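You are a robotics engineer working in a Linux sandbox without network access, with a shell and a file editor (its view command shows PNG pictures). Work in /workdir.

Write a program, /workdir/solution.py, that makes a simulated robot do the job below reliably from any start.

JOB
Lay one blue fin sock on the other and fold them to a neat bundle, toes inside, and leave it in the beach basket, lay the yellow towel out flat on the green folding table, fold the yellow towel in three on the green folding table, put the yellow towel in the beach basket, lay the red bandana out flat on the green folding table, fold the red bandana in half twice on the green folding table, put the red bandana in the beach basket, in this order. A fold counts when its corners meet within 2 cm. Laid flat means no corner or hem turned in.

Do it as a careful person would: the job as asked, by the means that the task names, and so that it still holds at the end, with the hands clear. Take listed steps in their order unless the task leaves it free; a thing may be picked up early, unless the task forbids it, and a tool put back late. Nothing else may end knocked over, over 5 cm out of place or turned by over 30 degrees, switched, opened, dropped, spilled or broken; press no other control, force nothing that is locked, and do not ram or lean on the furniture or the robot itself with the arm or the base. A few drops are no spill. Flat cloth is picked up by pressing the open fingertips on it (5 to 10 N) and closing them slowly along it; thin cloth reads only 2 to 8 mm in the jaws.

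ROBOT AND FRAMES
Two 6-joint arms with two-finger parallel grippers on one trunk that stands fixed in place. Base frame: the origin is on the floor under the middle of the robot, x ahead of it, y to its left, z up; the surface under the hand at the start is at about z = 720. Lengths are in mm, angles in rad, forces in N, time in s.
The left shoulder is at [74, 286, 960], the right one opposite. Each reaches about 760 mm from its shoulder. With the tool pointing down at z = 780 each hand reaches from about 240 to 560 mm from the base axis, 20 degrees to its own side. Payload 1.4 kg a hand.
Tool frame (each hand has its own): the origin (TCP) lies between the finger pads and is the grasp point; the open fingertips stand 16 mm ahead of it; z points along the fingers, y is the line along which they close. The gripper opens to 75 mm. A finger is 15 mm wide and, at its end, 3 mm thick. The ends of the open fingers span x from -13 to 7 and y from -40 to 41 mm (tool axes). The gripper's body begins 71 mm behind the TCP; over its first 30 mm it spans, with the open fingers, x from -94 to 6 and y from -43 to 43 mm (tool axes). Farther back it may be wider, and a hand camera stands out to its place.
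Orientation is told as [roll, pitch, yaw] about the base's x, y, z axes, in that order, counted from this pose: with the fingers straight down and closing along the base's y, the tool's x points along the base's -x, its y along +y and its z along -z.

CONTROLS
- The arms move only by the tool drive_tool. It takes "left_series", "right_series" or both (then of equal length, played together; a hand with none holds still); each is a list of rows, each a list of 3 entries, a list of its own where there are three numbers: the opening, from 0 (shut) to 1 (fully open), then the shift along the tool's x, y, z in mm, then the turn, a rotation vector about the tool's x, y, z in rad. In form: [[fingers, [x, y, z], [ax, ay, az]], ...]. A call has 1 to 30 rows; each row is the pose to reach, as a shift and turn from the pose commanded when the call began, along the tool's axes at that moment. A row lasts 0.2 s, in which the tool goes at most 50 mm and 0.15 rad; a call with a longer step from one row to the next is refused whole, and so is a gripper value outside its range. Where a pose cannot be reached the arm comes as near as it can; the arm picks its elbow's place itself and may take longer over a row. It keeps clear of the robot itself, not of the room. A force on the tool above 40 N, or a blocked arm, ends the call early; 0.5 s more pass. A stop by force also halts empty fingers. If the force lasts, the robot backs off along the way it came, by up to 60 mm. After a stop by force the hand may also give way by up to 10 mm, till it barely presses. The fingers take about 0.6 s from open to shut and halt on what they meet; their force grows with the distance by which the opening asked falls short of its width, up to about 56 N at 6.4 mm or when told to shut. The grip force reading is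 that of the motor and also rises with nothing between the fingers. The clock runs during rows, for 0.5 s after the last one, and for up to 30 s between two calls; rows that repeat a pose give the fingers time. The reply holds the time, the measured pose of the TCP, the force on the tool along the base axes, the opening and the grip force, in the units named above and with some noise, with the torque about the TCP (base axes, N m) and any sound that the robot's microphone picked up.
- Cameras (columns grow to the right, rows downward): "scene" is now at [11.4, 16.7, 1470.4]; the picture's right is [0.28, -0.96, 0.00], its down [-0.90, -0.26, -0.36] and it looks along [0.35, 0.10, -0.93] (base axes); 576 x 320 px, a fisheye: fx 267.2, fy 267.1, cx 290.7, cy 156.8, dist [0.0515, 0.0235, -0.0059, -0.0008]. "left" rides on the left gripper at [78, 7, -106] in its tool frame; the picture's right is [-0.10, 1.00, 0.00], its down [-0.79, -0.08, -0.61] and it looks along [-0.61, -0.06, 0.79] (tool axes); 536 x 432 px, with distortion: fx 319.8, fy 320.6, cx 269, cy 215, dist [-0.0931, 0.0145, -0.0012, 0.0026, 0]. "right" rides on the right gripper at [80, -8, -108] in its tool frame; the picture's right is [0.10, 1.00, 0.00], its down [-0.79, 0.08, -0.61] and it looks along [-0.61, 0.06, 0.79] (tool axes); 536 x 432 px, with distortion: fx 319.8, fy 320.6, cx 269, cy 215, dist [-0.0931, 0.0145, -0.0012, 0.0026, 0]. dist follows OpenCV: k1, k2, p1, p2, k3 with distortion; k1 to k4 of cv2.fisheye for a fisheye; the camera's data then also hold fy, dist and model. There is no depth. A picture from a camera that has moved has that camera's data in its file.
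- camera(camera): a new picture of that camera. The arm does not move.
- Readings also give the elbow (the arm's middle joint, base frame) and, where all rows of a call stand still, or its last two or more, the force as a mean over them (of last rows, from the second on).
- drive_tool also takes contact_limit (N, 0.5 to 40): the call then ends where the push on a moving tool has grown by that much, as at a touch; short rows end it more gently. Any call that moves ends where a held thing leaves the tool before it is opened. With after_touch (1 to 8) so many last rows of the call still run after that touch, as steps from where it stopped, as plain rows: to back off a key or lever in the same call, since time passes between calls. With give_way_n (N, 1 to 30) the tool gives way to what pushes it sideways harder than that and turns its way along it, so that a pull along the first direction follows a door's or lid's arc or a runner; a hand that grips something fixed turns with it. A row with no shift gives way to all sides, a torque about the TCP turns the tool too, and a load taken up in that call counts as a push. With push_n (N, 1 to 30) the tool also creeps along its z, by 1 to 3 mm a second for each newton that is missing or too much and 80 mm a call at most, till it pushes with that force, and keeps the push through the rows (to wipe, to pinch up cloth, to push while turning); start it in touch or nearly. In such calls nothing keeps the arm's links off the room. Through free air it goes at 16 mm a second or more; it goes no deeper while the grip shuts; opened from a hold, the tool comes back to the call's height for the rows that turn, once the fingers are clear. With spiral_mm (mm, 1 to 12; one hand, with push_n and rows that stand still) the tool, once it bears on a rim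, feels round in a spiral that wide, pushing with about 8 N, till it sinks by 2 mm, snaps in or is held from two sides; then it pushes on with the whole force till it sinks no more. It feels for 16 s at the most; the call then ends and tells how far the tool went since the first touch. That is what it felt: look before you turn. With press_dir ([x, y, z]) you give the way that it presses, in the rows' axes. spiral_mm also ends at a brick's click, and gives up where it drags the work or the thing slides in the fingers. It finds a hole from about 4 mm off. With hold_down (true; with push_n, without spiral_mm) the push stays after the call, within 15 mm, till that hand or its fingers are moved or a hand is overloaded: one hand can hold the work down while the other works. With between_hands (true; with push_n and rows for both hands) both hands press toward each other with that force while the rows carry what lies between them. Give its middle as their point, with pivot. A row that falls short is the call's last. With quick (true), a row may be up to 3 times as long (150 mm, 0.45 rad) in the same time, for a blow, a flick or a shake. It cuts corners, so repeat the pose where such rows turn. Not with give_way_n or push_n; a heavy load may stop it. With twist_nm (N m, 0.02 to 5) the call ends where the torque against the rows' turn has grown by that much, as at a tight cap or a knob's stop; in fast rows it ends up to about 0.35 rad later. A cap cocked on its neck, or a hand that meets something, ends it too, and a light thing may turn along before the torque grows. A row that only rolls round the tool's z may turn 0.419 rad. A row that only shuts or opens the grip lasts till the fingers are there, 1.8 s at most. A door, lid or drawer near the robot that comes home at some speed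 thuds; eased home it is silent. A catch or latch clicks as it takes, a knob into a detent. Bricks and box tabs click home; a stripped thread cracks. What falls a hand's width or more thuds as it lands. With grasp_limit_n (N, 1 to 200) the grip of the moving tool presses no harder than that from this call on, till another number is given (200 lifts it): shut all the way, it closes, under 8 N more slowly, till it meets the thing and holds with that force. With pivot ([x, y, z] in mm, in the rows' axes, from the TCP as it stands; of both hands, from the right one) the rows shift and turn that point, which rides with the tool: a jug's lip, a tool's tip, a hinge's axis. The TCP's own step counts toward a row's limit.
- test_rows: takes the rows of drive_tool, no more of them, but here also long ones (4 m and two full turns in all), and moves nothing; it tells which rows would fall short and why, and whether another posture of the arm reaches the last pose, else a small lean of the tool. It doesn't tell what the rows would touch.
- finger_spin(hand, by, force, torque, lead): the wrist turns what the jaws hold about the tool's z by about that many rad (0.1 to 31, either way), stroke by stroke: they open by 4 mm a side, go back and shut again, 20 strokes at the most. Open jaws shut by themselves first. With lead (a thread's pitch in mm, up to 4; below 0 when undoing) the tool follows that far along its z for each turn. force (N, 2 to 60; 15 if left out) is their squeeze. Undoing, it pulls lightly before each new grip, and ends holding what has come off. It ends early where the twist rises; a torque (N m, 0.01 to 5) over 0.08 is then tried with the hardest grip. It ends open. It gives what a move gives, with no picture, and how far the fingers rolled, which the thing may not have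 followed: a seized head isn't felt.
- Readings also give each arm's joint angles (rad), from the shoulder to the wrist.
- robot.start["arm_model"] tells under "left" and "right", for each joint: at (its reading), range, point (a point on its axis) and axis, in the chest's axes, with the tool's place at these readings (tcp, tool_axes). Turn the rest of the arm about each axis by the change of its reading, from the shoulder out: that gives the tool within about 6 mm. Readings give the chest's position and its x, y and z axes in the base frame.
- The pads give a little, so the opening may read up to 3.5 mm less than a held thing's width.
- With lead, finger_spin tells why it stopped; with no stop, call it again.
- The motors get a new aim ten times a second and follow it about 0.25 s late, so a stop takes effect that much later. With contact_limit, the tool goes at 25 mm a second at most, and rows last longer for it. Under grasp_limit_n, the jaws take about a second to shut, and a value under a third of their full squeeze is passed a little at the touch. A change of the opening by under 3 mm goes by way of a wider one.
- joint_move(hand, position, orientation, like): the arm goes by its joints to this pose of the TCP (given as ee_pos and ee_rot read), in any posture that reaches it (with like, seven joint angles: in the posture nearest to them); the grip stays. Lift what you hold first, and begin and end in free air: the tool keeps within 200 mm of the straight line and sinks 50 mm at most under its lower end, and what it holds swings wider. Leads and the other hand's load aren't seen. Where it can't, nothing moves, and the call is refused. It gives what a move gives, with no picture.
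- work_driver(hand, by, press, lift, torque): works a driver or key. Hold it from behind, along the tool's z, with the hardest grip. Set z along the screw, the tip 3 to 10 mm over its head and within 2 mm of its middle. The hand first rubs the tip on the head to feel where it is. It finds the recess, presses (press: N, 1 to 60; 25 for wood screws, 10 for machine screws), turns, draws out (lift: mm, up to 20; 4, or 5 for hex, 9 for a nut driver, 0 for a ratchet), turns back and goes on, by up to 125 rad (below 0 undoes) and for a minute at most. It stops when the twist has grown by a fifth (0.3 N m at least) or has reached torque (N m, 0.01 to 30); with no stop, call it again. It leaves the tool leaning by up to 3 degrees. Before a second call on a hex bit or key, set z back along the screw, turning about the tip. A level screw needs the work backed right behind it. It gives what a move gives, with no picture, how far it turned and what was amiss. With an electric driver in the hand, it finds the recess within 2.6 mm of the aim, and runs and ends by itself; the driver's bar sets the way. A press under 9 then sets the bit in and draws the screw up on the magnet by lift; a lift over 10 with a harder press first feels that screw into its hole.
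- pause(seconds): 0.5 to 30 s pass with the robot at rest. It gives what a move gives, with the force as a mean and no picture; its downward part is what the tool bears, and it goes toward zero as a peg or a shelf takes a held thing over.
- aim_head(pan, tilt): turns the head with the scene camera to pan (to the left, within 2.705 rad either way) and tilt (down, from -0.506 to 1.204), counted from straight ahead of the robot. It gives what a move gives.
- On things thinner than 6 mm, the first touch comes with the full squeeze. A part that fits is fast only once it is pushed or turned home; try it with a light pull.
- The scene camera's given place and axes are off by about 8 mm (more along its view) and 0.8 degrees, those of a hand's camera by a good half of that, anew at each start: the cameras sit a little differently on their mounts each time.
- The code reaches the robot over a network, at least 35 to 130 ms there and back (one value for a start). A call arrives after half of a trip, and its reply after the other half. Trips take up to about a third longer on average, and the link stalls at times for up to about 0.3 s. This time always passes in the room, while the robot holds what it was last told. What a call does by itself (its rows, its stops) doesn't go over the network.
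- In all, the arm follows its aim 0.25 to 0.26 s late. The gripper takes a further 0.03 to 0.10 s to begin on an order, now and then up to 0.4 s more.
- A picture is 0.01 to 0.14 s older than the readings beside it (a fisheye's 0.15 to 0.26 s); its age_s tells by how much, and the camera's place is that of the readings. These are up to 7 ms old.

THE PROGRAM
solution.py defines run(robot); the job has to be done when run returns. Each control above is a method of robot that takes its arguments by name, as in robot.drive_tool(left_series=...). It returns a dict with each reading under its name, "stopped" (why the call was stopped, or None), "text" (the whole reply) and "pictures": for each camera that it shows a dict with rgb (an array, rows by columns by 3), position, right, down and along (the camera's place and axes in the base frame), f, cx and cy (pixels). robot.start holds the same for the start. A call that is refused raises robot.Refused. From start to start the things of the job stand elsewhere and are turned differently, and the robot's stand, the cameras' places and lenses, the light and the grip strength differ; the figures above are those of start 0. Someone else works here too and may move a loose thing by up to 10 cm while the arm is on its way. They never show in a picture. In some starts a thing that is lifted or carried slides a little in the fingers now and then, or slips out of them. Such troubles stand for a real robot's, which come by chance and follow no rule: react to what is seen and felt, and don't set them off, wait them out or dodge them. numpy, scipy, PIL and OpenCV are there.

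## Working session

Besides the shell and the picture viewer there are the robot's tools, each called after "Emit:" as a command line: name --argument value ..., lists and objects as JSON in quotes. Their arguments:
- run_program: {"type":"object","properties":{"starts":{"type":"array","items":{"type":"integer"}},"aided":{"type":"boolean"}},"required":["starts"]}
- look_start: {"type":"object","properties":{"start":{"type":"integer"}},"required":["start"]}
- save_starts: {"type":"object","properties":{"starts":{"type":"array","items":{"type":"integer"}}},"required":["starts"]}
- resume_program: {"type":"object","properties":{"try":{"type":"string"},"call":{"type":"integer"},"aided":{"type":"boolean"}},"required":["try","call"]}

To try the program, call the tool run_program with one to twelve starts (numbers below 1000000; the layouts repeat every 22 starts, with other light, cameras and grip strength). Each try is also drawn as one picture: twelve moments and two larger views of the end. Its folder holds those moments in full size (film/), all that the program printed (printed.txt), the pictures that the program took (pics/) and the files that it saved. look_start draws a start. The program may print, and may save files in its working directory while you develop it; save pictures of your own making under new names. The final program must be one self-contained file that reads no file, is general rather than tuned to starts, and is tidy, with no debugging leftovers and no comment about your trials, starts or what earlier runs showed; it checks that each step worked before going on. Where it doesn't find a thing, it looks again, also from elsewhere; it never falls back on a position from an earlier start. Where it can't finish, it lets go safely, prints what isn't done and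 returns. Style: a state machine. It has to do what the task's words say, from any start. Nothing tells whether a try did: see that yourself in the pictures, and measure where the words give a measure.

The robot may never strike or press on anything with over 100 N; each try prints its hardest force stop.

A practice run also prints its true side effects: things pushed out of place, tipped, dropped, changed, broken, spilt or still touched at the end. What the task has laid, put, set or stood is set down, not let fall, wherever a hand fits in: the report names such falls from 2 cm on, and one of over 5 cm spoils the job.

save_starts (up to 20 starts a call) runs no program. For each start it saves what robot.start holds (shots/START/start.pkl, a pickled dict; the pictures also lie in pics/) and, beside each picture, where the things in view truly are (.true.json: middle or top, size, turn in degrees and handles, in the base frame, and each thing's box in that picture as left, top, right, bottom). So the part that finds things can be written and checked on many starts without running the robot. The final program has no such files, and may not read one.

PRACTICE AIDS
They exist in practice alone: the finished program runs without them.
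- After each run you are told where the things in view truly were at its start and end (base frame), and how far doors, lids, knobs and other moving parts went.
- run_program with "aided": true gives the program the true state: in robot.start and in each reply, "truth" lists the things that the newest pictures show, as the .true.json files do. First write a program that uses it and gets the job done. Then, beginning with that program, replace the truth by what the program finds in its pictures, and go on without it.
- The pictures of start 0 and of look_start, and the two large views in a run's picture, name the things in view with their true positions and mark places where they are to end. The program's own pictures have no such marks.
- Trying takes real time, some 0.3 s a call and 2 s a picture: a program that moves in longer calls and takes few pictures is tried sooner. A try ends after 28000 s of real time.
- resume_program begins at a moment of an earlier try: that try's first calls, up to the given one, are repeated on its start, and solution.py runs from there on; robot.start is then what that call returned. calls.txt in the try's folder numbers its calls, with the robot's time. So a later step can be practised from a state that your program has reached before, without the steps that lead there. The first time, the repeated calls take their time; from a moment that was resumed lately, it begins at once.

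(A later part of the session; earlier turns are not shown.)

Emit:
run_program --starts '[13,16,1,3,10,5,12,2,6,7,20,0]' --aided true

```text
start 13: the program ran to its end; ended at 13 s after 12 calls; force stops 0; side effects: none; picture: runs/070_start13/film.png
truly, at the start (base frame, mm): beach basket top [444.0, -781.0, 724.0], turned 87.0 degrees; blue fin sock middle [380.0, -274.0, 723.0], its own corners (two of the hem, then the upper outer ends) [[229.0, -166.0, 726.0], [343.0, -349.0, 722.0], [566.0, -333.0, 723.0], [556.0, -258.0, 726.0]], the middle of its top edge [359.0, -253.0, 722.0], 100% lying open; blue fin sock middle [375.0, -450.0, 723.0], its own corners (two of the hem, then the upper outer ends) [[254.0, -309.0, 726.0], [320.0, -515.0, 722.0], [541.0, -553.0, 723.0], [549.0, -478.0, 726.0]], the middle of its top edge [359.0, -425.0, 722.0], 100% lying open; yellow towel middle [341.0, 63.0, 740.0], its own corners [[306.0, 110.0, 723.0], [416.0, 178.0, 723.0], [447.0, 94.0, 735.0], [201.0, 49.0, 723.0]], 28% lying open; green folding table top [500.0, -340.0, 720.0], turned -90.0 degrees; red bandana middle [639.0, 35.0, 749.0], its own corners [[660.0, 46.0, 721.0], [574.0, -98.0, 721.0], [700.0, 62.0, 773.0], [691.0, 197.0, 721.0]], 17% lying open
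truly, at the end (base frame, mm): blue fin sock middle [380.0, -274.0, 723.0], its own corners (two of the hem, then the upper outer ends) [[229.0, -166.0, 726.0], [343.0, -349.0, 722.0], [566.0, -333.0, 723.0], [556.0, -258.0, 726.0]], the middle of its top edge [359.0, -253.0, 722.0], 100% lying open; blue fin sock middle [375.0, -450.0, 723.0], its own corners (two of the hem, then the upper outer ends) [[254.0, -309.0, 726.0], [320.0, -515.0, 722.0], [541.0, -553.0, 723.0], [549.0, -478.0, 726.0]], the middle of its top edge [359.0, -425.0, 722.0], 100% lying open; yellow towel middle [341.0, 63.0, 740.0], its own corners [[306.0, 110.0, 723.0], [416.0, 178.0, 723.0], [447.0, 94.0, 735.0], [201.0, 49.0, 723.0]], 28% lying open; green folding table top [500.0, -340.0, 720.0], turned -90.0 degrees; red bandana middle [639.0, 35.0, 749.0], its own corners [[660.0, 46.0, 721.0], [574.0, -98.0, 721.0], [700.0, 62.0, 773.0], [691.0, 197.0, 721.0]], 17% lying open; beach basket middle [444.0, -781.0, 740.0], turned 87.0 degrees

start 16: the program ran to its end; ended at 1034 s after 676 calls; force stops 0; side effects: bandana is still touched; picture: runs/070_start16/film.png
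truly, at the start (base frame, mm): beach basket top [523.0, 425.0, 724.0], turned 95.0 degrees; blue fin sock middle [570.0, -76.0, 723.0], its own corners (two of the hem, then the upper outer ends) [[721.0, -184.0, 726.0], [607.0, -1.0, 722.0], [384.0, -17.0, 723.0], [394.0, -92.0, 726.0]], the middle of its top edge [591.0, -97.0, 722.0], 100% lying open; blue fin sock middle [575.0, 100.0, 723.0], its own corners (two of the hem, then the upper outer ends) [[696.0, -41.0, 726.0], [630.0, 165.0, 722.0], [409.0, 203.0, 723.0], [401.0, 128.0, 726.0]], the middle of its top edge [591.0, 75.0, 722.0], 100% lying open; yellow towel middle [624.0, -412.0, 742.0], its own corners [[681.0, -444.0, 723.0], [612.0, -543.0, 723.0], [543.0, -489.0, 732.0], [724.0, -288.0, 759.0]], 26% lying open; green folding table top [450.0, -10.0, 720.0], turned 90.0 degrees; red bandana middle [321.0, -359.0, 754.0], its own corners [[296.0, -369.0, 721.0], [382.0, -233.0, 721.0], [262.0, -358.0, 721.0], [283.0, -501.0, 721.0]], 15% lying open
truly, at the end (base frame, mm): blue fin sock middle [651.0, 506.0, 743.0], its own corners (two of the hem, then the upper outer ends) [[633.0, 495.0, 739.0], [668.0, 570.0, 737.0], [689.0, 524.0, 766.0], [691.0, 470.0, 762.0]], the middle of its top edge [667.0, 478.0, 740.0], 36% lying open; blue fin sock middle [650.0, 510.0, 742.0], its own corners (two of the hem, then the upper outer ends) [[626.0, 492.0, 742.0], [677.0, 569.0, 755.0], [701.0, 530.0, 753.0], [696.0, 476.0, 744.0]], the middle of its top edge [671.0, 478.0, 735.0], 33% lying open; yellow towel middle [532.0, 396.0, 740.0], its own corners [[648.0, 447.0, 727.0], [387.0, 459.0, 729.0], [554.0, 481.0, 741.0], [618.0, 379.0, 727.0]], 32% lying open; green folding table top [450.0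, -10.0, 720.0], turned 90.0 degrees; red bandana middle [460.0, 14.0, 722.0], its own corners [[281.0, 201.0, 751.0], [275.0, -184.0, 724.0], [671.0, -188.0, 721.0], [660.0, 224.0, 730.0]], 99% lying open; beach basket middle [523.0, 425.0, 740.0], turned 95.0 degrees; jaw of the second pink peg middle [-162.0, 277.0, 711.0], turned to -0.0 degrees (shut 0.0, open 17.0)
truly, parts that move: middle sliding door slides from 0 (shut) to 950 (open) mm: 950 at the start, 950 to 950 on the way, 950 at the end; inner sliding door slides from 0 (shut) to 1900 (open) mm: 1900 at the start, 1900 to 1900 on the way, 1900 at the end; jaw of the second pink peg turns from 0 (shut) to 17 (open) degrees: -0 at the start, -0 to -0 on the way, -0 at the end; jaw of the third orange peg turns from 0 (shut) to 17 (open) degrees: -0 at the start, -0 to -0 on the way, -0 at the end; jaw of the third green peg turns from 0 (shut) to 17 (open) degrees: -0 at the start, -0 to -0 on the way, -0 at the end
Setback: the pinch missed the towel
solution.py:403: RuntimeWarning: overflow encountered in multiply
  return cv2.distanceTransform(mask.astype(np.uint8), cv2.DIST_L2, 5) * self.step

start 1: the program ran to its end; ended at 1070 s after 616 calls; force stops 0; side effects: none; picture: runs/070_start1/film.png
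truly, at the start (base frame, mm): beach basket top [400.0, -350.0, 724.0], turned -90.0 degrees; blue fin sock middle [380.0, 126.0, 723.0], its own corners (two of the hem, then the upper outer ends) [[229.0, 234.0, 726.0], [343.0, 50.0, 722.0], [566.0, 67.0, 723.0], [556.0, 142.0, 726.0]], the middle of its top edge [359.0, 147.0, 722.0], 100% lying open; blue fin sock middle [375.0, -51.0, 723.0], its own corners (two of the hem, then the upper outer ends) [[254.0, 91.0, 726.0], [320.0, -115.0, 722.0], [541.0, -153.0, 723.0], [549.0, -78.0, 726.0]], the middle of its top edge [359.0, -25.0, 722.0], 100% lying open; yellow towel middle [301.0, 445.0, 742.0], its own corners [[244.0, 471.0, 723.0], [305.0, 576.0, 723.0], [368.0, 528.0, 730.0], [267.0, 289.0, 726.0]], 26% lying open; green folding table top [500.0, 60.0, 720.0], turned -90.0 degrees; red bandana middle [640.0, 426.0, 751.0], its own corners [[671.0, 416.0, 721.0], [542.0, 327.0, 721.0], [695.0, 416.0, 721.0], [683.0, 566.0, 721.0]], 14% lying open; beach basket middle [400.0, -350.0, 740.0], turned -90.0 degrees
truly, at the end (base frame, mm): beach basket top [400.0, -350.0, 724.0], turned -90.0 degrees; blue fin sock middle [521.0, -436.0, 765.0], its own corners (two of the hem, then the upper outer ends) [[562.0, -438.0, 755.0], [454.0, -439.0, 787.0], [549.0, -475.0, 737.0], [563.0, -488.0, 744.0]], the middle of its top edge [534.0, -404.0, 785.0], 33% lying open; blue fin sock middle [537.0, -433.0, 737.0], its own corners (two of the hem, then the upper outer ends) [[586.0, -428.0, 727.0], [467.0, -456.0, 725.0], [561.0, -451.0, 726.0], [532.0, -466.0, 726.0]], the middle of its top edge [541.0, -449.0, 746.0], 37% lying open; yellow towel middle [479.0, 57.0, 726.0], its own corners [[730.0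, 115.0, 724.0], [495.0, -5.0, 723.0], [239.0, -57.0, 727.0], [257.0, 211.0, 723.0]], 80% lying open; green folding table top [500.0, 60.0, 720.0], turned -90.0 degrees; red bandana middle [643.0, 423.0, 750.0], its own corners [[672.0, 417.0, 721.0], [567.0, 303.0, 721.0], [695.0, 416.0, 721.0], [683.0, 566.0, 721.0]], 14% lying open; beach basket middle [400.0, -350.0, 740.0], turned -90.0 degrees
Setback: the towel is not where it was seen
Setback: the towel is not where it was seen
Setback: a move fell short: out of reach
Setback: the towel is not where it was seen
Setback: the towel is not where it was seen
Setback: a move fell short: stopped in row 5 (left hand): the held thing left the tool; the commanded pose is now the measured one

start 3: the program ran to its end; ended at 908 s after 556 calls; force stops 0; side effects: none; picture: runs/070_start3/film.png
truly, at the start (base frame, mm): beach basket top [400.0, -750.0, 724.0], turned -90.0 degrees; blue fin sock middle [380.0, -274.0, 723.0], its own corners (two of the hem, then the upper outer ends) [[229.0, -166.0, 726.0], [343.0, -349.0, 722.0], [566.0, -333.0, 723.0], [556.0, -258.0, 726.0]], the middle of its top edge [359.0, -253.0, 722.0], 100% lying open; blue fin sock middle [375.0, -450.0, 723.0], its own corners (two of the hem, then the upper outer ends) [[254.0, -309.0, 726.0], [320.0, -515.0, 722.0], [541.0, -553.0, 723.0], [549.0, -478.0, 726.0]], the middle of its top edge [359.0, -425.0, 722.0], 100% lying open; yellow towel middle [385.0, 47.0, 743.0], its own corners [[337.0, 82.0, 723.0], [421.0, 166.0, 724.0], [466.0, 114.0, 732.0], [256.0, -19.0, 723.0]], 25% lying open; green folding table top [500.0, -340.0, 720.0], turned -90.0 degrees; red bandana middle [653.0, 96.0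, 750.0], its own corners [[682.0, 99.0, 721.0], [614.0, -46.0, 726.0], [714.0, 96.0, 721.0], [679.0, 241.0, 721.0]], 14% lying open
truly, at the end (base frame, mm): blue fin sock middle [330.0, -680.0, 757.0], its own corners (two of the hem, then the upper outer ends) [[366.0, -668.0, 743.0], [286.0, -684.0, 740.0], [327.0, -736.0, 741.0], [371.0, -702.0, 757.0]], the middle of its top edge [340.0, -661.0, 773.0], 35% lying open; blue fin sock middle [329.0, -689.0, 737.0], its own corners (two of the hem, then the upper outer ends) [[369.0, -663.0, 728.0], [284.0, -693.0, 728.0], [356.0, -747.0, 727.0], [358.0, -689.0, 726.0]], the middle of its top edge [342.0, -663.0, 748.0], 34% lying open; yellow towel middle [430.0, -793.0, 740.0], its own corners [[573.0, -814.0, 727.0], [395.0, -817.0, 727.0], [278.0, -823.0, 727.0], [540.0, -876.0, 727.0]], 26% lying open; green folding table top [500.0, -340.0, 720.0], turned -90.0 degrees; red bandana middle [461.0, -736.0, 749.0], its own corners [[537.0, -650.0, 740.0], [538.0, -647.0, 741.0], [555.0, -648.0, 738.0], [555.0, -651.0, 735.0]], 22% lying open; beach basket middle [400.0, -750.0, 740.0], turned -90.0 degrees
truly, parts that move: middle sliding door slides from 0 (shut) to 950 (open) mm: 950 at the start, 950 to 950 on the way, 950 at the end; inner sliding door slides from 0 (shut) to 1900 (open) mm: 1900 at the start, 1900 to 1900 on the way, 1900 at the end
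solution.py:403: RuntimeWarning: overflow encountered in multiply
  return cv2.distanceTransform(mask.astype(np.uint8), cv2.DIST_L2, 5) * self.step
Setback: a move fell short: out of reach
Setback: the right arm cannot reach [ 245. -205. 1162.]
Setback: a move fell short: out of reach
Setback: a move fell short: out of reach
Setback: the pinch missed the bandana

start 10: the program ran to its end; ended at 1089 s after 721 calls; force stops 0; side effects: none; picture: runs/070_start10/film.png
truly, at the start (base frame, mm): beach basket top [430.0, -433.0, 724.0], turned 95.0 degrees; blue fin sock middle [380.0, 26.0, 723.0], its own corners (two of the hem, then the upper outer ends) [[229.0, 134.0, 726.0], [343.0, -49.0, 722.0], [566.0, -33.0, 723.0], [556.0, 42.0, 726.0]], the middle of its top edge [359.0, 47.0, 722.0], 100% lying open; blue fin sock middle [375.0, -150.0, 723.0], its own corners (two of the hem, then the upper outer ends) [[254.0, -9.0, 726.0], [320.0, -215.0, 722.0], [541.0, -253.0, 723.0], [549.0, -178.0, 726.0]], the middle of its top edge [359.0, -125.0, 722.0], 100% lying open; yellow towel middle [305.0, 377.0, 743.0], its own corners [[246.0, 403.0, 723.0], [316.0, 511.0, 723.0], [367.0, 453.0, 729.0], [214.0, 265.0, 754.0]], 26% lying open; green folding table top [500.0, -40.0, 720.0], turned -90.0 degrees; red bandana middle [618.0, 401.0, 751.0], its own corners [[635.0, 414.0, 721.0], [557.0, 276.0, 723.0], [682.0, 418.0, 742.0], [634.0, 536.0, 721.0]], 14% lying open
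truly, at the end (base frame, mm): beach basket top [430.0, -433.0, 724.0], turned 95.0 degrees; blue fin sock middle [521.0, -470.0, 744.0], its own corners (two of the hem, then the upper outer ends) [[609.0, -463.0, 755.0], [444.0, -494.0, 725.0], [580.0, -512.0, 758.0], [543.0, -523.0, 755.0]], the middle of its top edge [483.0, -439.0, 748.0], 41% lying open; blue fin sock middle [577.0, -506.0, 738.0], its own corners (two of the hem, then the upper outer ends) [[615.0, -507.0, 728.0], [509.0, -538.0, 725.0], [567.0, -513.0, 726.0], [558.0, -530.0, 726.0]], the middle of its top edge [582.0, -520.0, 755.0], 39% lying open; yellow towel middle [478.0, -10.0, 723.0], its own corners [[308.0, -231.0, 723.0], [192.0, 34.0, 723.0], [644.0, 214.0, 723.0], [763.0, -56.0, 726.0]], 97% lying open; green folding table top [500.0, -40.0, 720.0], turned -90.0 degrees; red bandana middle [618.0, 401.0, 751.0], its own corners [[635.0, 414.0, 721.0], [557.0, 276.0, 723.0], [682.0, 418.0, 742.0], [634.0, 536.0, 721.0]], 14% lying open
Setback: the towel is not where it was seen
Setback: a move fell short: stopped in row 14 (right hand): the held thing left the tool; the commanded pose is now the measured one

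start 5: the program ran to its end; ended at 1262 s after 767 calls; force stops 0; side effects: none; picture: runs/070_start5/film.png
truly, at the start (base frame, mm): blue fin sock middle [330.0, -224.0, 723.0], its own corners (two of the hem, then the upper outer ends) [[179.0, -116.0, 726.0], [293.0, -300.0, 722.0], [516.0, -283.0, 723.0], [506.0, -208.0, 726.0]], the middle of its top edge [309.0, -203.0, 722.0], 100% lying open; blue fin sock middle [325.0, -401.0, 723.0], its own corners (two of the hem, then the upper outer ends) [[204.0, -259.0, 726.0], [270.0, -465.0, 722.0], [491.0, -503.0, 723.0], [499.0, -428.0, 726.0]], the middle of its top edge [309.0, -375.0, 722.0], 100% lying open; yellow towel middle [269.0, 125.0, 742.0], its own corners [[220.0, 159.0, 723.0], [296.0, 252.0, 723.0], [352.0, 192.0, 732.0], [162.0, 73.0, 723.0]], 25% lying open; green folding table top [450.0, -290.0, 720.0], turned -90.0 degrees; red bandana middle [561.0, 94.0, 748.0], its own corners [[572.0, 105.0, 721.0], [553.0, -50.0, 726.0], [614.0, 114.0, 723.0], [530.0, 235.0, 721.0]], 14% lying open
truly, at the end (base frame, mm): beach basket top [350.0, -700.0, 724.0], turned -90.0 degrees; blue fin sock middle [510.0, -785.0, 775.0], its own corners (two of the hem, then the upper outer ends) [[565.0, -769.0, 764.0], [468.0, -784.0, 742.0], [529.0, -834.0, 771.0], [557.0, -795.0, 770.0]], the middle of its top edge [510.0, -759.0, 775.0], 32% lying open; yellow towel middle [460.0, -13.0, 723.0], its own corners [[299.0, 209.0, 723.0], [174.0, -52.0, 730.0], [619.0, -235.0, 725.0], [747.0, 25.0, 723.0]], 96% lying open; green folding table top [450.0, -290.0, 720.0], turned -90.0 degrees; red bandana middle [302.0, -438.0, 750.0], its own corners [[294.0, -443.0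, 744.0], [216.0, -503.0, 721.0], [350.0, -471.0, 721.0], [325.0, -370.0, 722.0]], 14% lying open; beach basket middle [350.0, -700.0, 740.0], turned -90.0 degrees
Setback: a move fell short: out of reach
Setback: a move fell short: out of reach
Setback: a move fell short: out of reach
Setback: a move fell short: out of reach

start 12: the program ran to its end; ended at 965 s after 602 calls; force stops 0; side effects: beach towel is still touched; picture: runs/070_start12/film.png
truly, at the start (base frame, mm): beach basket top [463.0, -470.0, 724.0], turned -88.0 degrees; blue fin sock middle [380.0, 26.0, 723.0], its own corners (two of the hem, then the upper outer ends) [[229.0, 134.0, 726.0], [343.0, -50.0, 722.0], [566.0, -33.0, 723.0], [556.0, 42.0, 726.0]], the middle of its top edge [359.0, 47.0, 722.0], 100% lying open; blue fin sock middle [375.0, -151.0, 723.0], its own corners (two of the hem, then the upper outer ends) [[254.0, -9.0, 726.0], [320.0, -215.0, 722.0], [541.0, -253.0, 723.0], [549.0, -178.0, 726.0]], the middle of its top edge [359.0, -125.0, 722.0], 100% lying open; yellow towel middle [382.0, 387.0, 742.0], its own corners [[326.0, 412.0, 723.0], [393.0, 515.0, 723.0], [462.0, 470.0, 731.0], [358.0, 228.0, 730.0]], 26% lying open; green folding table top [500.0, -40.0, 720.0], turned -90.0 degrees; red bandana middle [680.0, 348.0, 748.0], its own corners [[699.0, 359.0, 721.0], [570.0, 260.0, 721.0], [772.0, 355.0, 731.0], [747.0, 483.0, 721.0]], 16% lying open
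truly, at the end (base frame, mm): blue fin sock middle [597.0, -547.0, 739.0], its own corners (two of the hem, then the upper outer ends) [[656.0, -559.0, 731.0], [513.0, -531.0, 729.0], [610.0, -551.0, 725.0], [579.0, -565.0, 726.0]], the middle of its top edge [592.0, -537.0, 751.0], 35% lying open; blue fin sock middle [600.0, -536.0, 760.0], its own corners (two of the hem, then the upper outer ends) [[639.0, -566.0, 752.0], [527.0, -546.0, 747.0], [639.0, -570.0, 747.0], [596.0, -582.0, 762.0]], the middle of its top edge [584.0, -496.0, 758.0], 42% lying open; yellow towel middle [401.0, -4.0, 725.0], its own corners [[220.0, 62.0, 732.0], [254.0, -176.0, 731.0], [632.0, -142.0, 723.0], [625.0, 156.0, 723.0]], 83% lying open; green folding table top [500.0, -40.0, 720.0], turned -90.0 degrees; red bandana middle [617.0, 423.0, 746.0], its own corners [[608.0, 415.0, 724.0], [539.0, 310.0, 721.0], [693.0, 462.0, 748.0], [655.0, 498.0, 725.0]], 15% lying open; beach basket middle [461.0, -470.0, 740.0], turned -88.0 degrees
truly, parts that move: middle sliding door slides from 0 (shut) to 950 (open) mm: 950 at the start, 950 to 950 on the way, 950 at the end; inner sliding door slides from 0 (shut) to 1900 (open) mm: 1900 at the start, 1900 to 1900 on the way, 1900 at the end
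Setback: the towel is not where it was seen
Setback: the towel is not where it was seen

start 2: the program ran to its end; ended at 1021 s after 615 calls; force stops 0; side effects: bandana is still touched; picture: runs/070_start2/film.png
truly, at the start (base frame, mm): beach basket top [493.0, -573.0, 724.0], turned 88.0 degrees; blue fin sock middle [380.0, -74.0, 723.0], its own corners (two of the hem, then the upper outer ends) [[229.0, 34.0, 726.0], [343.0, -149.0, 722.0], [566.0, -133.0, 723.0], [556.0, -58.0, 726.0]], the middle of its top edge [359.0, -53.0, 722.0], 100% lying open; blue fin sock middle [375.0, -250.0, 723.0], its own corners (two of the hem, then the upper outer ends) [[254.0, -109.0, 726.0], [320.0, -315.0, 722.0], [541.0, -353.0, 723.0], [549.0, -278.0, 726.0]], the middle of its top edge [359.0, -225.0, 722.0], 100% lying open; yellow towel middle [361.0, 273.0, 741.0], its own corners [[310.0, 315.0, 723.0], [405.0, 405.0, 723.0], [453.0, 337.0, 735.0], [295.0, 128.0, 726.0]], 27% lying open; green folding table top [500.0, -140.0, 720.0], turned -90.0 degrees; red bandana middle [662.0, 245.0, 749.0], its own corners [[684.0, 237.0, 721.0], [556.0, 154.0, 721.0], [733.0, 237.0, 721.0], [753.0, 361.0, 740.0]], 14% lying open
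truly, at the end (base frame, mm): blue fin sock middle [627.0, -655.0, 765.0], its own corners (two of the hem, then the upper outer ends) [[685.0, -672.0, 748.0], [566.0, -649.0, 731.0], [670.0, -704.0, 745.0], [683.0, -646.0, 777.0]], the middle of its top edge [622.0, -624.0, 787.0], 43% lying open; yellow towel middle [291.0, 358.0, 741.0], its own corners [[326.0, 382.0, 723.0], [377.0, 378.0, 731.0], [367.0, 419.0, 739.0], [270.0, 238.0, 731.0]], 24% lying open; green folding table top [500.0, -140.0, 720.0], turned -90.0 degrees; red bandana middle [380.0, -54.0, 730.0], its own corners [[386.0, -261.0, 723.0], [282.0, -182.0, 748.0], [283.0, 167.0, 721.0], [347.0, -78.0, 725.0]], 43% lying open
truly, parts that move: middle sliding door slides from 0 (shut) to 950 (open) mm: 950 at the start, 950 to 950 on the way, 950 at the end; inner sliding door slides from 0 (shut) to 1900 (open) mm: 1900 at the start, 1900 to 1900 on the way, 1900 at the end
Setback: the pinch missed the bandana
Setback: a move fell short: out of reach
Setback: the pinch missed the bandana
Setback: the left arm cannot reach [231.  84. 759.]
Setback: a move fell short: out of reach
Setback: a move fell short: out of reach

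start 6: the program ran to its end; ended at 941 s after 560 calls; force stops 1, the hardest at 40 N; side effects: bandana is still touched; picture: runs/070_start6/film.png
truly, at the start (base frame, mm): beach basket top [477.0, -447.0, 724.0], turned -92.0 degrees; blue fin sock middle [380.0, 26.0, 723.0], its own corners (two of the hem, then the upper outer ends) [[229.0, 134.0, 726.0], [343.0, -50.0, 722.0], [566.0, -33.0, 723.0], [556.0, 42.0, 726.0]], the middle of its top edge [359.0, 47.0, 722.0], 100% lying open; blue fin sock middle [375.0, -151.0, 723.0], its own corners (two of the hem, then the upper outer ends) [[254.0, -9.0, 726.0], [320.0, -215.0, 722.0], [541.0, -253.0, 723.0], [549.0, -178.0, 726.0]], the middle of its top edge [359.0, -125.0, 722.0], 100% lying open; yellow towel middle [391.0, 384.0, 742.0], its own corners [[342.0, 403.0, 723.0], [410.0, 524.0, 723.0], [455.0, 465.0, 731.0], [322.0, 236.0, 734.0]], 25% lying open; green folding table top [500.0, -40.0, 720.0], turned -90.0 degrees; red bandana middle [680.0, 348.0, 756.0], its own corners [[709.0, 350.0, 721.0], [583.0, 249.0, 729.0], [731.0, 330.0, 728.0], [754.0, 475.0, 721.0]], 13% lying open
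truly, at the end (base frame, mm): blue fin sock middle [598.0, -543.0, 766.0], its own corners (two of the hem, then the upper outer ends) [[666.0, -534.0, 759.0], [536.0, -540.0, 726.0], [617.0, -574.0, 748.0], [593.0, -574.0, 740.0]], the middle of its top edge [567.0, -549.0, 797.0], 39% lying open; blue fin sock middle [609.0, -523.0, 739.0], its own corners (two of the hem, then the upper outer ends) [[667.0, -509.0, 743.0], [550.0, -555.0, 726.0], [621.0, -564.0, 725.0], [642.0, -521.0, 738.0]], the middle of its top edge [606.0, -521.0, 749.0], 36% lying open; yellow towel middle [306.0, 444.0, 748.0], its own corners [[242.0, 432.0, 732.0], [315.0, 534.0, 722.0], [307.0, 520.0, 749.0], [260.0, 377.0, 725.0]], 18% lying open; red bandana middle [363.0, 119.0, 734.0], its own corners [[474.0, 33.0, 721.0], [419.0, -34.0, 721.0], [395.0, 25.0, 746.0], [294.0, 194.0, 721.0]], 26% lying open; beach basket middle [477.0, -447.0, 740.0], turned -92.0 degrees
truly, parts that move: middle sliding door slides from 0 (shut) to 950 (open) mm: 950 at the start, 950 to 950 on the way, 950 at the end; inner sliding door slides from 0 (shut) to 1900 (open) mm: 1900 at the start, 1900 to 1900 on the way, 1900 at the end
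Setback: a move fell short: stopped in row 3 (right hand): the force on the tool passed its limit at 40 N (the readings are from after the stop); the commanded pose is now the measured one

start 7: the program ran to its end; ended at 916 s after 543 calls; force stops 0; side effects: bandana is still touched; picture: runs/070_start7/film.png
truly, at the start (base frame, mm): beach basket top [476.0, -513.0, 724.0], turned -88.0 degrees; blue fin sock middle [430.0, -24.0, 723.0], its own corners (two of the hem, then the upper outer ends) [[279.0, 84.0, 726.0], [393.0, -100.0, 722.0], [616.0, -83.0, 723.0], [606.0, -8.0, 726.0]], the middle of its top edge [409.0, -3.0, 722.0], 100% lying open; blue fin sock middle [425.0, -201.0, 723.0], its own corners (two of the hem, then the upper outer ends) [[304.0, -59.0, 726.0], [370.0, -265.0, 722.0], [591.0, -303.0, 723.0], [599.0, -228.0, 726.0]], the middle of its top edge [409.0, -175.0, 722.0], 100% lying open; yellow towel middle [428.0, 295.0, 743.0], its own corners [[371.0, 310.0, 723.0], [415.0, 423.0, 725.0], [483.0, 387.0, 731.0], [349.0, 160.0, 756.0]], 24% lying open; green folding table top [550.0, -90.0, 720.0], turned -90.0 degrees; red bandana middle [726.0, 331.0, 750.0], its own corners [[748.0, 333.0, 721.0], [645.0, 210.0, 721.0], [787.0, 319.0, 723.0], [783.0, 450.0, 721.0]], 15% lying open
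truly, at the end (base frame, mm): blue fin sock middle [579.0, -547.0, 739.0], its own corners (two of the hem, then the upper outer ends) [[639.0, -579.0, 749.0], [497.0, -577.0, 740.0], [657.0, -567.0, 742.0], [627.0, -562.0, 763.0]], the middle of its top edge [543.0, -512.0, 725.0], 52% lying open; yellow towel middle [309.0, 430.0, 746.0], its own corners [[216.0, 448.0, 726.0], [275.0, 502.0, 670.0], [320.0, 529.0, 739.0], [266.0, 353.0, 723.0]], 20% lying open; green folding table top [550.0, -90.0, 720.0], turned -90.0 degrees; red bandana middle [561.0, -212.0, 745.0], its own corners [[569.0, -84.0, 721.0], [562.0, -100.0, 743.0], [569.0, -79.0, 729.0], [573.0, -87.0, 726.0]], 20% lying open; beach basket middle [476.0, -513.0, 740.0], turned -88.0 degrees

start 20: the program ran to its end; ended at 942 s after 603 calls; force stops 0; side effects: bandana is still touched; picture: runs/070_start20/film.png
truly, at the start (base frame, mm): beach basket top [400.0, -550.0, 724.0], turned -90.0 degrees; blue fin sock middle [380.0, -74.0, 723.0], its own corners (two of the hem, then the upper outer ends) [[229.0, 34.0, 726.0], [343.0, -149.0, 722.0], [566.0, -133.0, 723.0], [556.0, -58.0, 726.0]], the middle of its top edge [359.0, -53.0, 722.0], 100% lying open; blue fin sock middle [375.0, -250.0, 723.0], its own corners (two of the hem, then the upper outer ends) [[254.0, -109.0, 726.0], [320.0, -315.0, 722.0], [541.0, -353.0, 723.0], [549.0, -278.0, 726.0]], the middle of its top edge [359.0, -225.0, 722.0], 100% lying open; yellow towel middle [291.0, 246.0, 741.0], its own corners [[247.0, 288.0, 723.0], [345.0, 362.0, 723.0], [383.0, 293.0, 732.0], [153.0, 191.0, 731.0]], 28% lying open; green folding table top [500.0, -140.0, 720.0], turned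 -90.0 degrees; red bandana middle [570.0, 242.0, 742.0], its own corners [[569.0, 250.0, 721.0], [473.0, 127.0, 724.0], [643.0, 222.0, 728.0], [616.0, 394.0, 725.0]], 23% lying open
truly, at the end (base frame, mm): beach basket top [400.0, -550.0, 724.0], turned -90.0 degrees; blue fin sock middle [517.0, -654.0, 756.0], its own corners (two of the hem, then the upper outer ends) [[551.0, -592.0, 725.0], [453.0, -649.0, 725.0], [564.0, -637.0, 732.0], [558.0, -677.0, 734.0]], the middle of its top edge [494.0, -670.0, 771.0], 51% lying open; blue fin sock middle [506.0, -636.0, 740.0], its own corners (two of the hem, then the upper outer ends) [[540.0, -625.0, 727.0], [474.0, -637.0, 725.0], [553.0, -663.0, 725.0], [559.0, -631.0, 730.0]], the middle of its top edge [493.0, -617.0, 754.0], 32% lying open; yellow towel middle [311.0, 368.0, 747.0], its own corners [[282.0, 394.0, 723.0], [365.0, 413.0, 723.0], [339.0, 412.0, 749.0], [240.0, 268.0, 723.0]], 22% lying open; green folding table top [500.0, -140.0, 720.0], turned -90.0 degrees; red bandana middle [518.0, -133.0, 1000.0], its own corners [[495.0, -73.0, 1059.0], [566.0, -100.0, 900.0], [549.0, -183.0, 768.0], [553.0, -82.0, 874.0]], 10% lying open

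start 0: the program ran to its end; ended at 866 s after 559 calls; force stops 0; side effects: bandana is still touched; picture: runs/070_start0/film.png
truly, at the start (base frame, mm): beach basket top [550.0, 400.0, 724.0], turned 90.0 degrees; blue fin sock middle [570.0, -76.0, 723.0], its own corners (two of the hem, then the upper outer ends) [[721.0, -184.0, 726.0], [607.0, -1.0, 722.0], [384.0, -17.0, 723.0], [394.0, -92.0, 726.0]], the middle of its top edge [591.0, -97.0, 722.0], 100% lying open; blue fin sock middle [575.0, 100.0, 723.0], its own corners (two of the hem, then the upper outer ends) [[696.0, -41.0, 726.0], [630.0, 165.0, 722.0], [409.0, 203.0, 723.0], [401.0, 128.0, 726.0]], the middle of its top edge [591.0, 75.0, 722.0], 100% lying open; yellow towel middle [609.0, -442.0, 743.0], its own corners [[661.0, -484.0, 723.0], [571.0, -565.0, 723.0], [510.0, -502.0, 732.0], [709.0, -313.0, 764.0]], 27% lying open; green folding table top [450.0, -10.0, 720.0], turned 90.0 degrees; red bandana middle [309.0, -422.0, 751.0], its own corners [[268.0, -409.0, 721.0], [403.0, -319.0, 722.0], [260.0, -430.0, 799.0], [216.0, -546.0, 721.0]], 15% lying open
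truly, at the end (base frame, mm): blue fin sock middle [671.0, 466.0, 736.0], its own corners (two of the hem, then the upper outer ends) [[716.0, 453.0, 725.0], [668.0, 483.0, 735.0], [628.0, 447.0, 733.0], [666.0, 423.0, 731.0]], the middle of its top edge [728.0, 456.0, 742.0], 34% lying open; blue fin sock middle [670.0, 505.0, 760.0], its own corners (two of the hem, then the upper outer ends) [[714.0, 462.0, 743.0], [672.0, 511.0, 757.0], [640.0, 488.0, 732.0], [664.0, 461.0, 760.0]], the middle of its top edge [678.0, 508.0, 803.0], 27% lying open; yellow towel middle [609.0, -442.0, 743.0], its own corners [[661.0, -484.0, 723.0], [571.0, -565.0, 723.0], [510.0, -502.0, 732.0], [709.0, -313.0, 764.0]], 27% lying open; green folding table top [450.0, -10.0, 720.0], turned 90.0 degrees; red bandana middle [335.0, -3.0, 725.0], its own corners [[240.0, -98.0, 721.0], [240.0, -93.0, 736.0], [222.0, -66.0, 725.0], [242.0, -65.0, 755.0]], 25% lying open; beach basket middle [550.0, 400.0, 740.0], turned 90.0 degrees
truly, parts that move: middle sliding door slides from 0 (shut) to 950 (open) mm: 950 at the start, 950 to 950 on the way, 950 at the end; inner sliding door slides from 0 (shut) to 1900 (open) mm: 1900 at the start, 1900 to 1900 on the way, 1900 at the end; jaw of the second pink peg turns from 0 (shut) to 17 (open) degrees: -0 at the start, -0 to -0 on the way, -0 at the end; jaw of the third green peg turns from 0 (shut) to 17 (open) degrees: -0 at the start, -0 to -0 on the way, -0 at the end; jaw of the third orange peg turns from 0 (shut) to 17 (open) degrees: -0 at the start, -0 to -0 on the way, -0 at the end
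```

```bash
cd /workdir && ls && wc -l src/*.py && cat dev/plan.txt && ls runs 2>/dev/null | tail -15
```

```text
dev
pics
runs
shots
solution.py
src
start0
tmp
   251 src/a_geometry.py
   251 src/b_vision.py
   236 src/c_rig.py
    98 src/d_calib.py
   239 src/e_plan.py
   372 src/f_bench.py
   155 src/g_cloth.py
    65 src/h_socks.py
   471 src/i_spread.py
   139 src/j_socks.py
   276 src/k_fold.py
    62 src/l_job.py
  2615 total
{'all':dict(real=2400),13:dict(do='STB'),16:dict(do='STB'),1:dict(do='TB'),3:dict(do='TB'),
**{s:dict(do='T') for s in (10,5,12)},**{s:dict(do='B') for s in (2,6,7,20,0)}}
067_start14
068_start14
069_start14
070_start0
070_start1
070_start10
070_start12
070_start13
070_start16
070_start2
070_start20
070_start3
070_start5
070_start6
070_start7
```

```bash
cd /workdir && cat dev/ev dev/tw && cat dev/exp22.py && cat dev/build.py
```

```text
#!/bin/sh
# ev RUN start regex
grep -E "$3" /workdir/runs/$1_start$2/${F:-log}.txt | W=${W:-170} /workdir/dev/lg | sed -E 's/ [0-9]+s\]/]/; s/bandana //; s/\.00//g'
#!/bin/sh
R=$1; shift
for s in "$@"; do echo == $s; W=150 /workdir/dev/ev $R $s "FLAT|tug|smooth|pair|single|slide|QUAD|STATE.*DONE|SETB|\] IN|taut|shift" | sed -E 's/(pair [0-9.]+).*/\1/; s/sides \[[^]]*\] //; s/(slide).*\] (-?[0-9.]+ [0-9]+) \[\[.*/\1 \2/; s/FLAT //; s/T open//; s/ z \[[^]]*\]//; s/(taut [0-9]+).*length ([0-9]+).*/\1 \2/; s/STATE //; s/([0-9]{2,})\.[0-9]+/\1/g' | awk '/QUAD . \[[-0-9 ]*\] [-0-9.]* \[[45][0-9][0-9] [0-9]* [45]/{next} {print}' | uniq -f1 | awk '{ if ($2 ~ /^(pair|slide|taut|tug|smooth|single)/) {$1=""; printf " >%s",$0} else printf "\n%s",$0 }' | head -${N:-40}; echo; done
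PLAN=eval(open('/workdir/dev/plan.txt').read())
def experiment(robot):
    V.update(trials=[],real=2400,do='STB'); V.update(PLAN.get('all',{})); V.update(PLAN.get(START,{})); open('variant.txt','w').write(str(PLAN.get(START,'')))
    b=setup(robot); S=job_states(b); st=[]
    if 'S' in V['do']: st+=S[1:6]
    else:
        for i in range(4):
            try: P=Handler(b,SOCKS).find()
            except Setback: break
            for p in P:
                c=p.chart.grid[p.chart.depth(p.mask)>25]; c=c[c[:,0]<590]; toss(b,c[dist(c,p.centre).argmin()],b.by_basket(*b.nook()))
            if len(P)==2: break
    if 'T' in V['do']: st+=S[6:10]
    if 'B' in V['do']:
        if 'T' not in V['do']:
            def away():
                p=Handler(b,TOWEL).find()[0]; h=OTHER[b.basket_hand]; s=SheetHandler(b,TOWEL)
                if abs(p.outline[:,1]-b.middle).min()<285: e=np.array([300,SIDE[h]*min(450,(SIDE[h]*b.table.corners()[:,1]).max()-70)]); s.shift_heap(one_hand_grip(Bulk(p.centre,(1,0),3),[h]),e+[90,0],e)
                return DONE
            st+=[State('away',away,2)]
        st+=S[10:]
    note('LEFT',work_through(b,st))
    while len(V['do'])==1:
        sp=st[-1].act.__self__; sp.set_down=False; attempt(sp.stow); S=job_states(b); st=S[6:10] if V['do']=='T' else S[10:]
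        note('LEFT',work_through(b,st))
    b.park()
"""build.py [exp file] -> solution.py with debugging (and dev/prog.py);  build.py final -> clean solution.py"""
import sys, glob, re
src = '\n\n'.join(open(f).read().rstrip('\n') + '\n' for f in sorted(glob.glob('/workdir/src/*.py')))
open('/workdir/dev/prog.py', 'w').write(src)
if len(sys.argv) > 1:
    if sys.argv[1] == 'final':
        out = ''.join(l for l in src.splitlines(True) if not l.rstrip().endswith('# dbg'))
    else:
        out = "import os\nos.environ['OMP_NUM_THREADS']=os.environ['OPENBLAS_NUM_THREADS']='1'\nimport sys; sys.path.insert(0,'/workdir/dev')\n" + src + '\n\n' + open('/workdir/dev/common.py').read() + open(sys.argv[1]).read()
    compile(out, 'solution.py', 'exec'); open('/workdir/solution.py', 'w').write(out)
```

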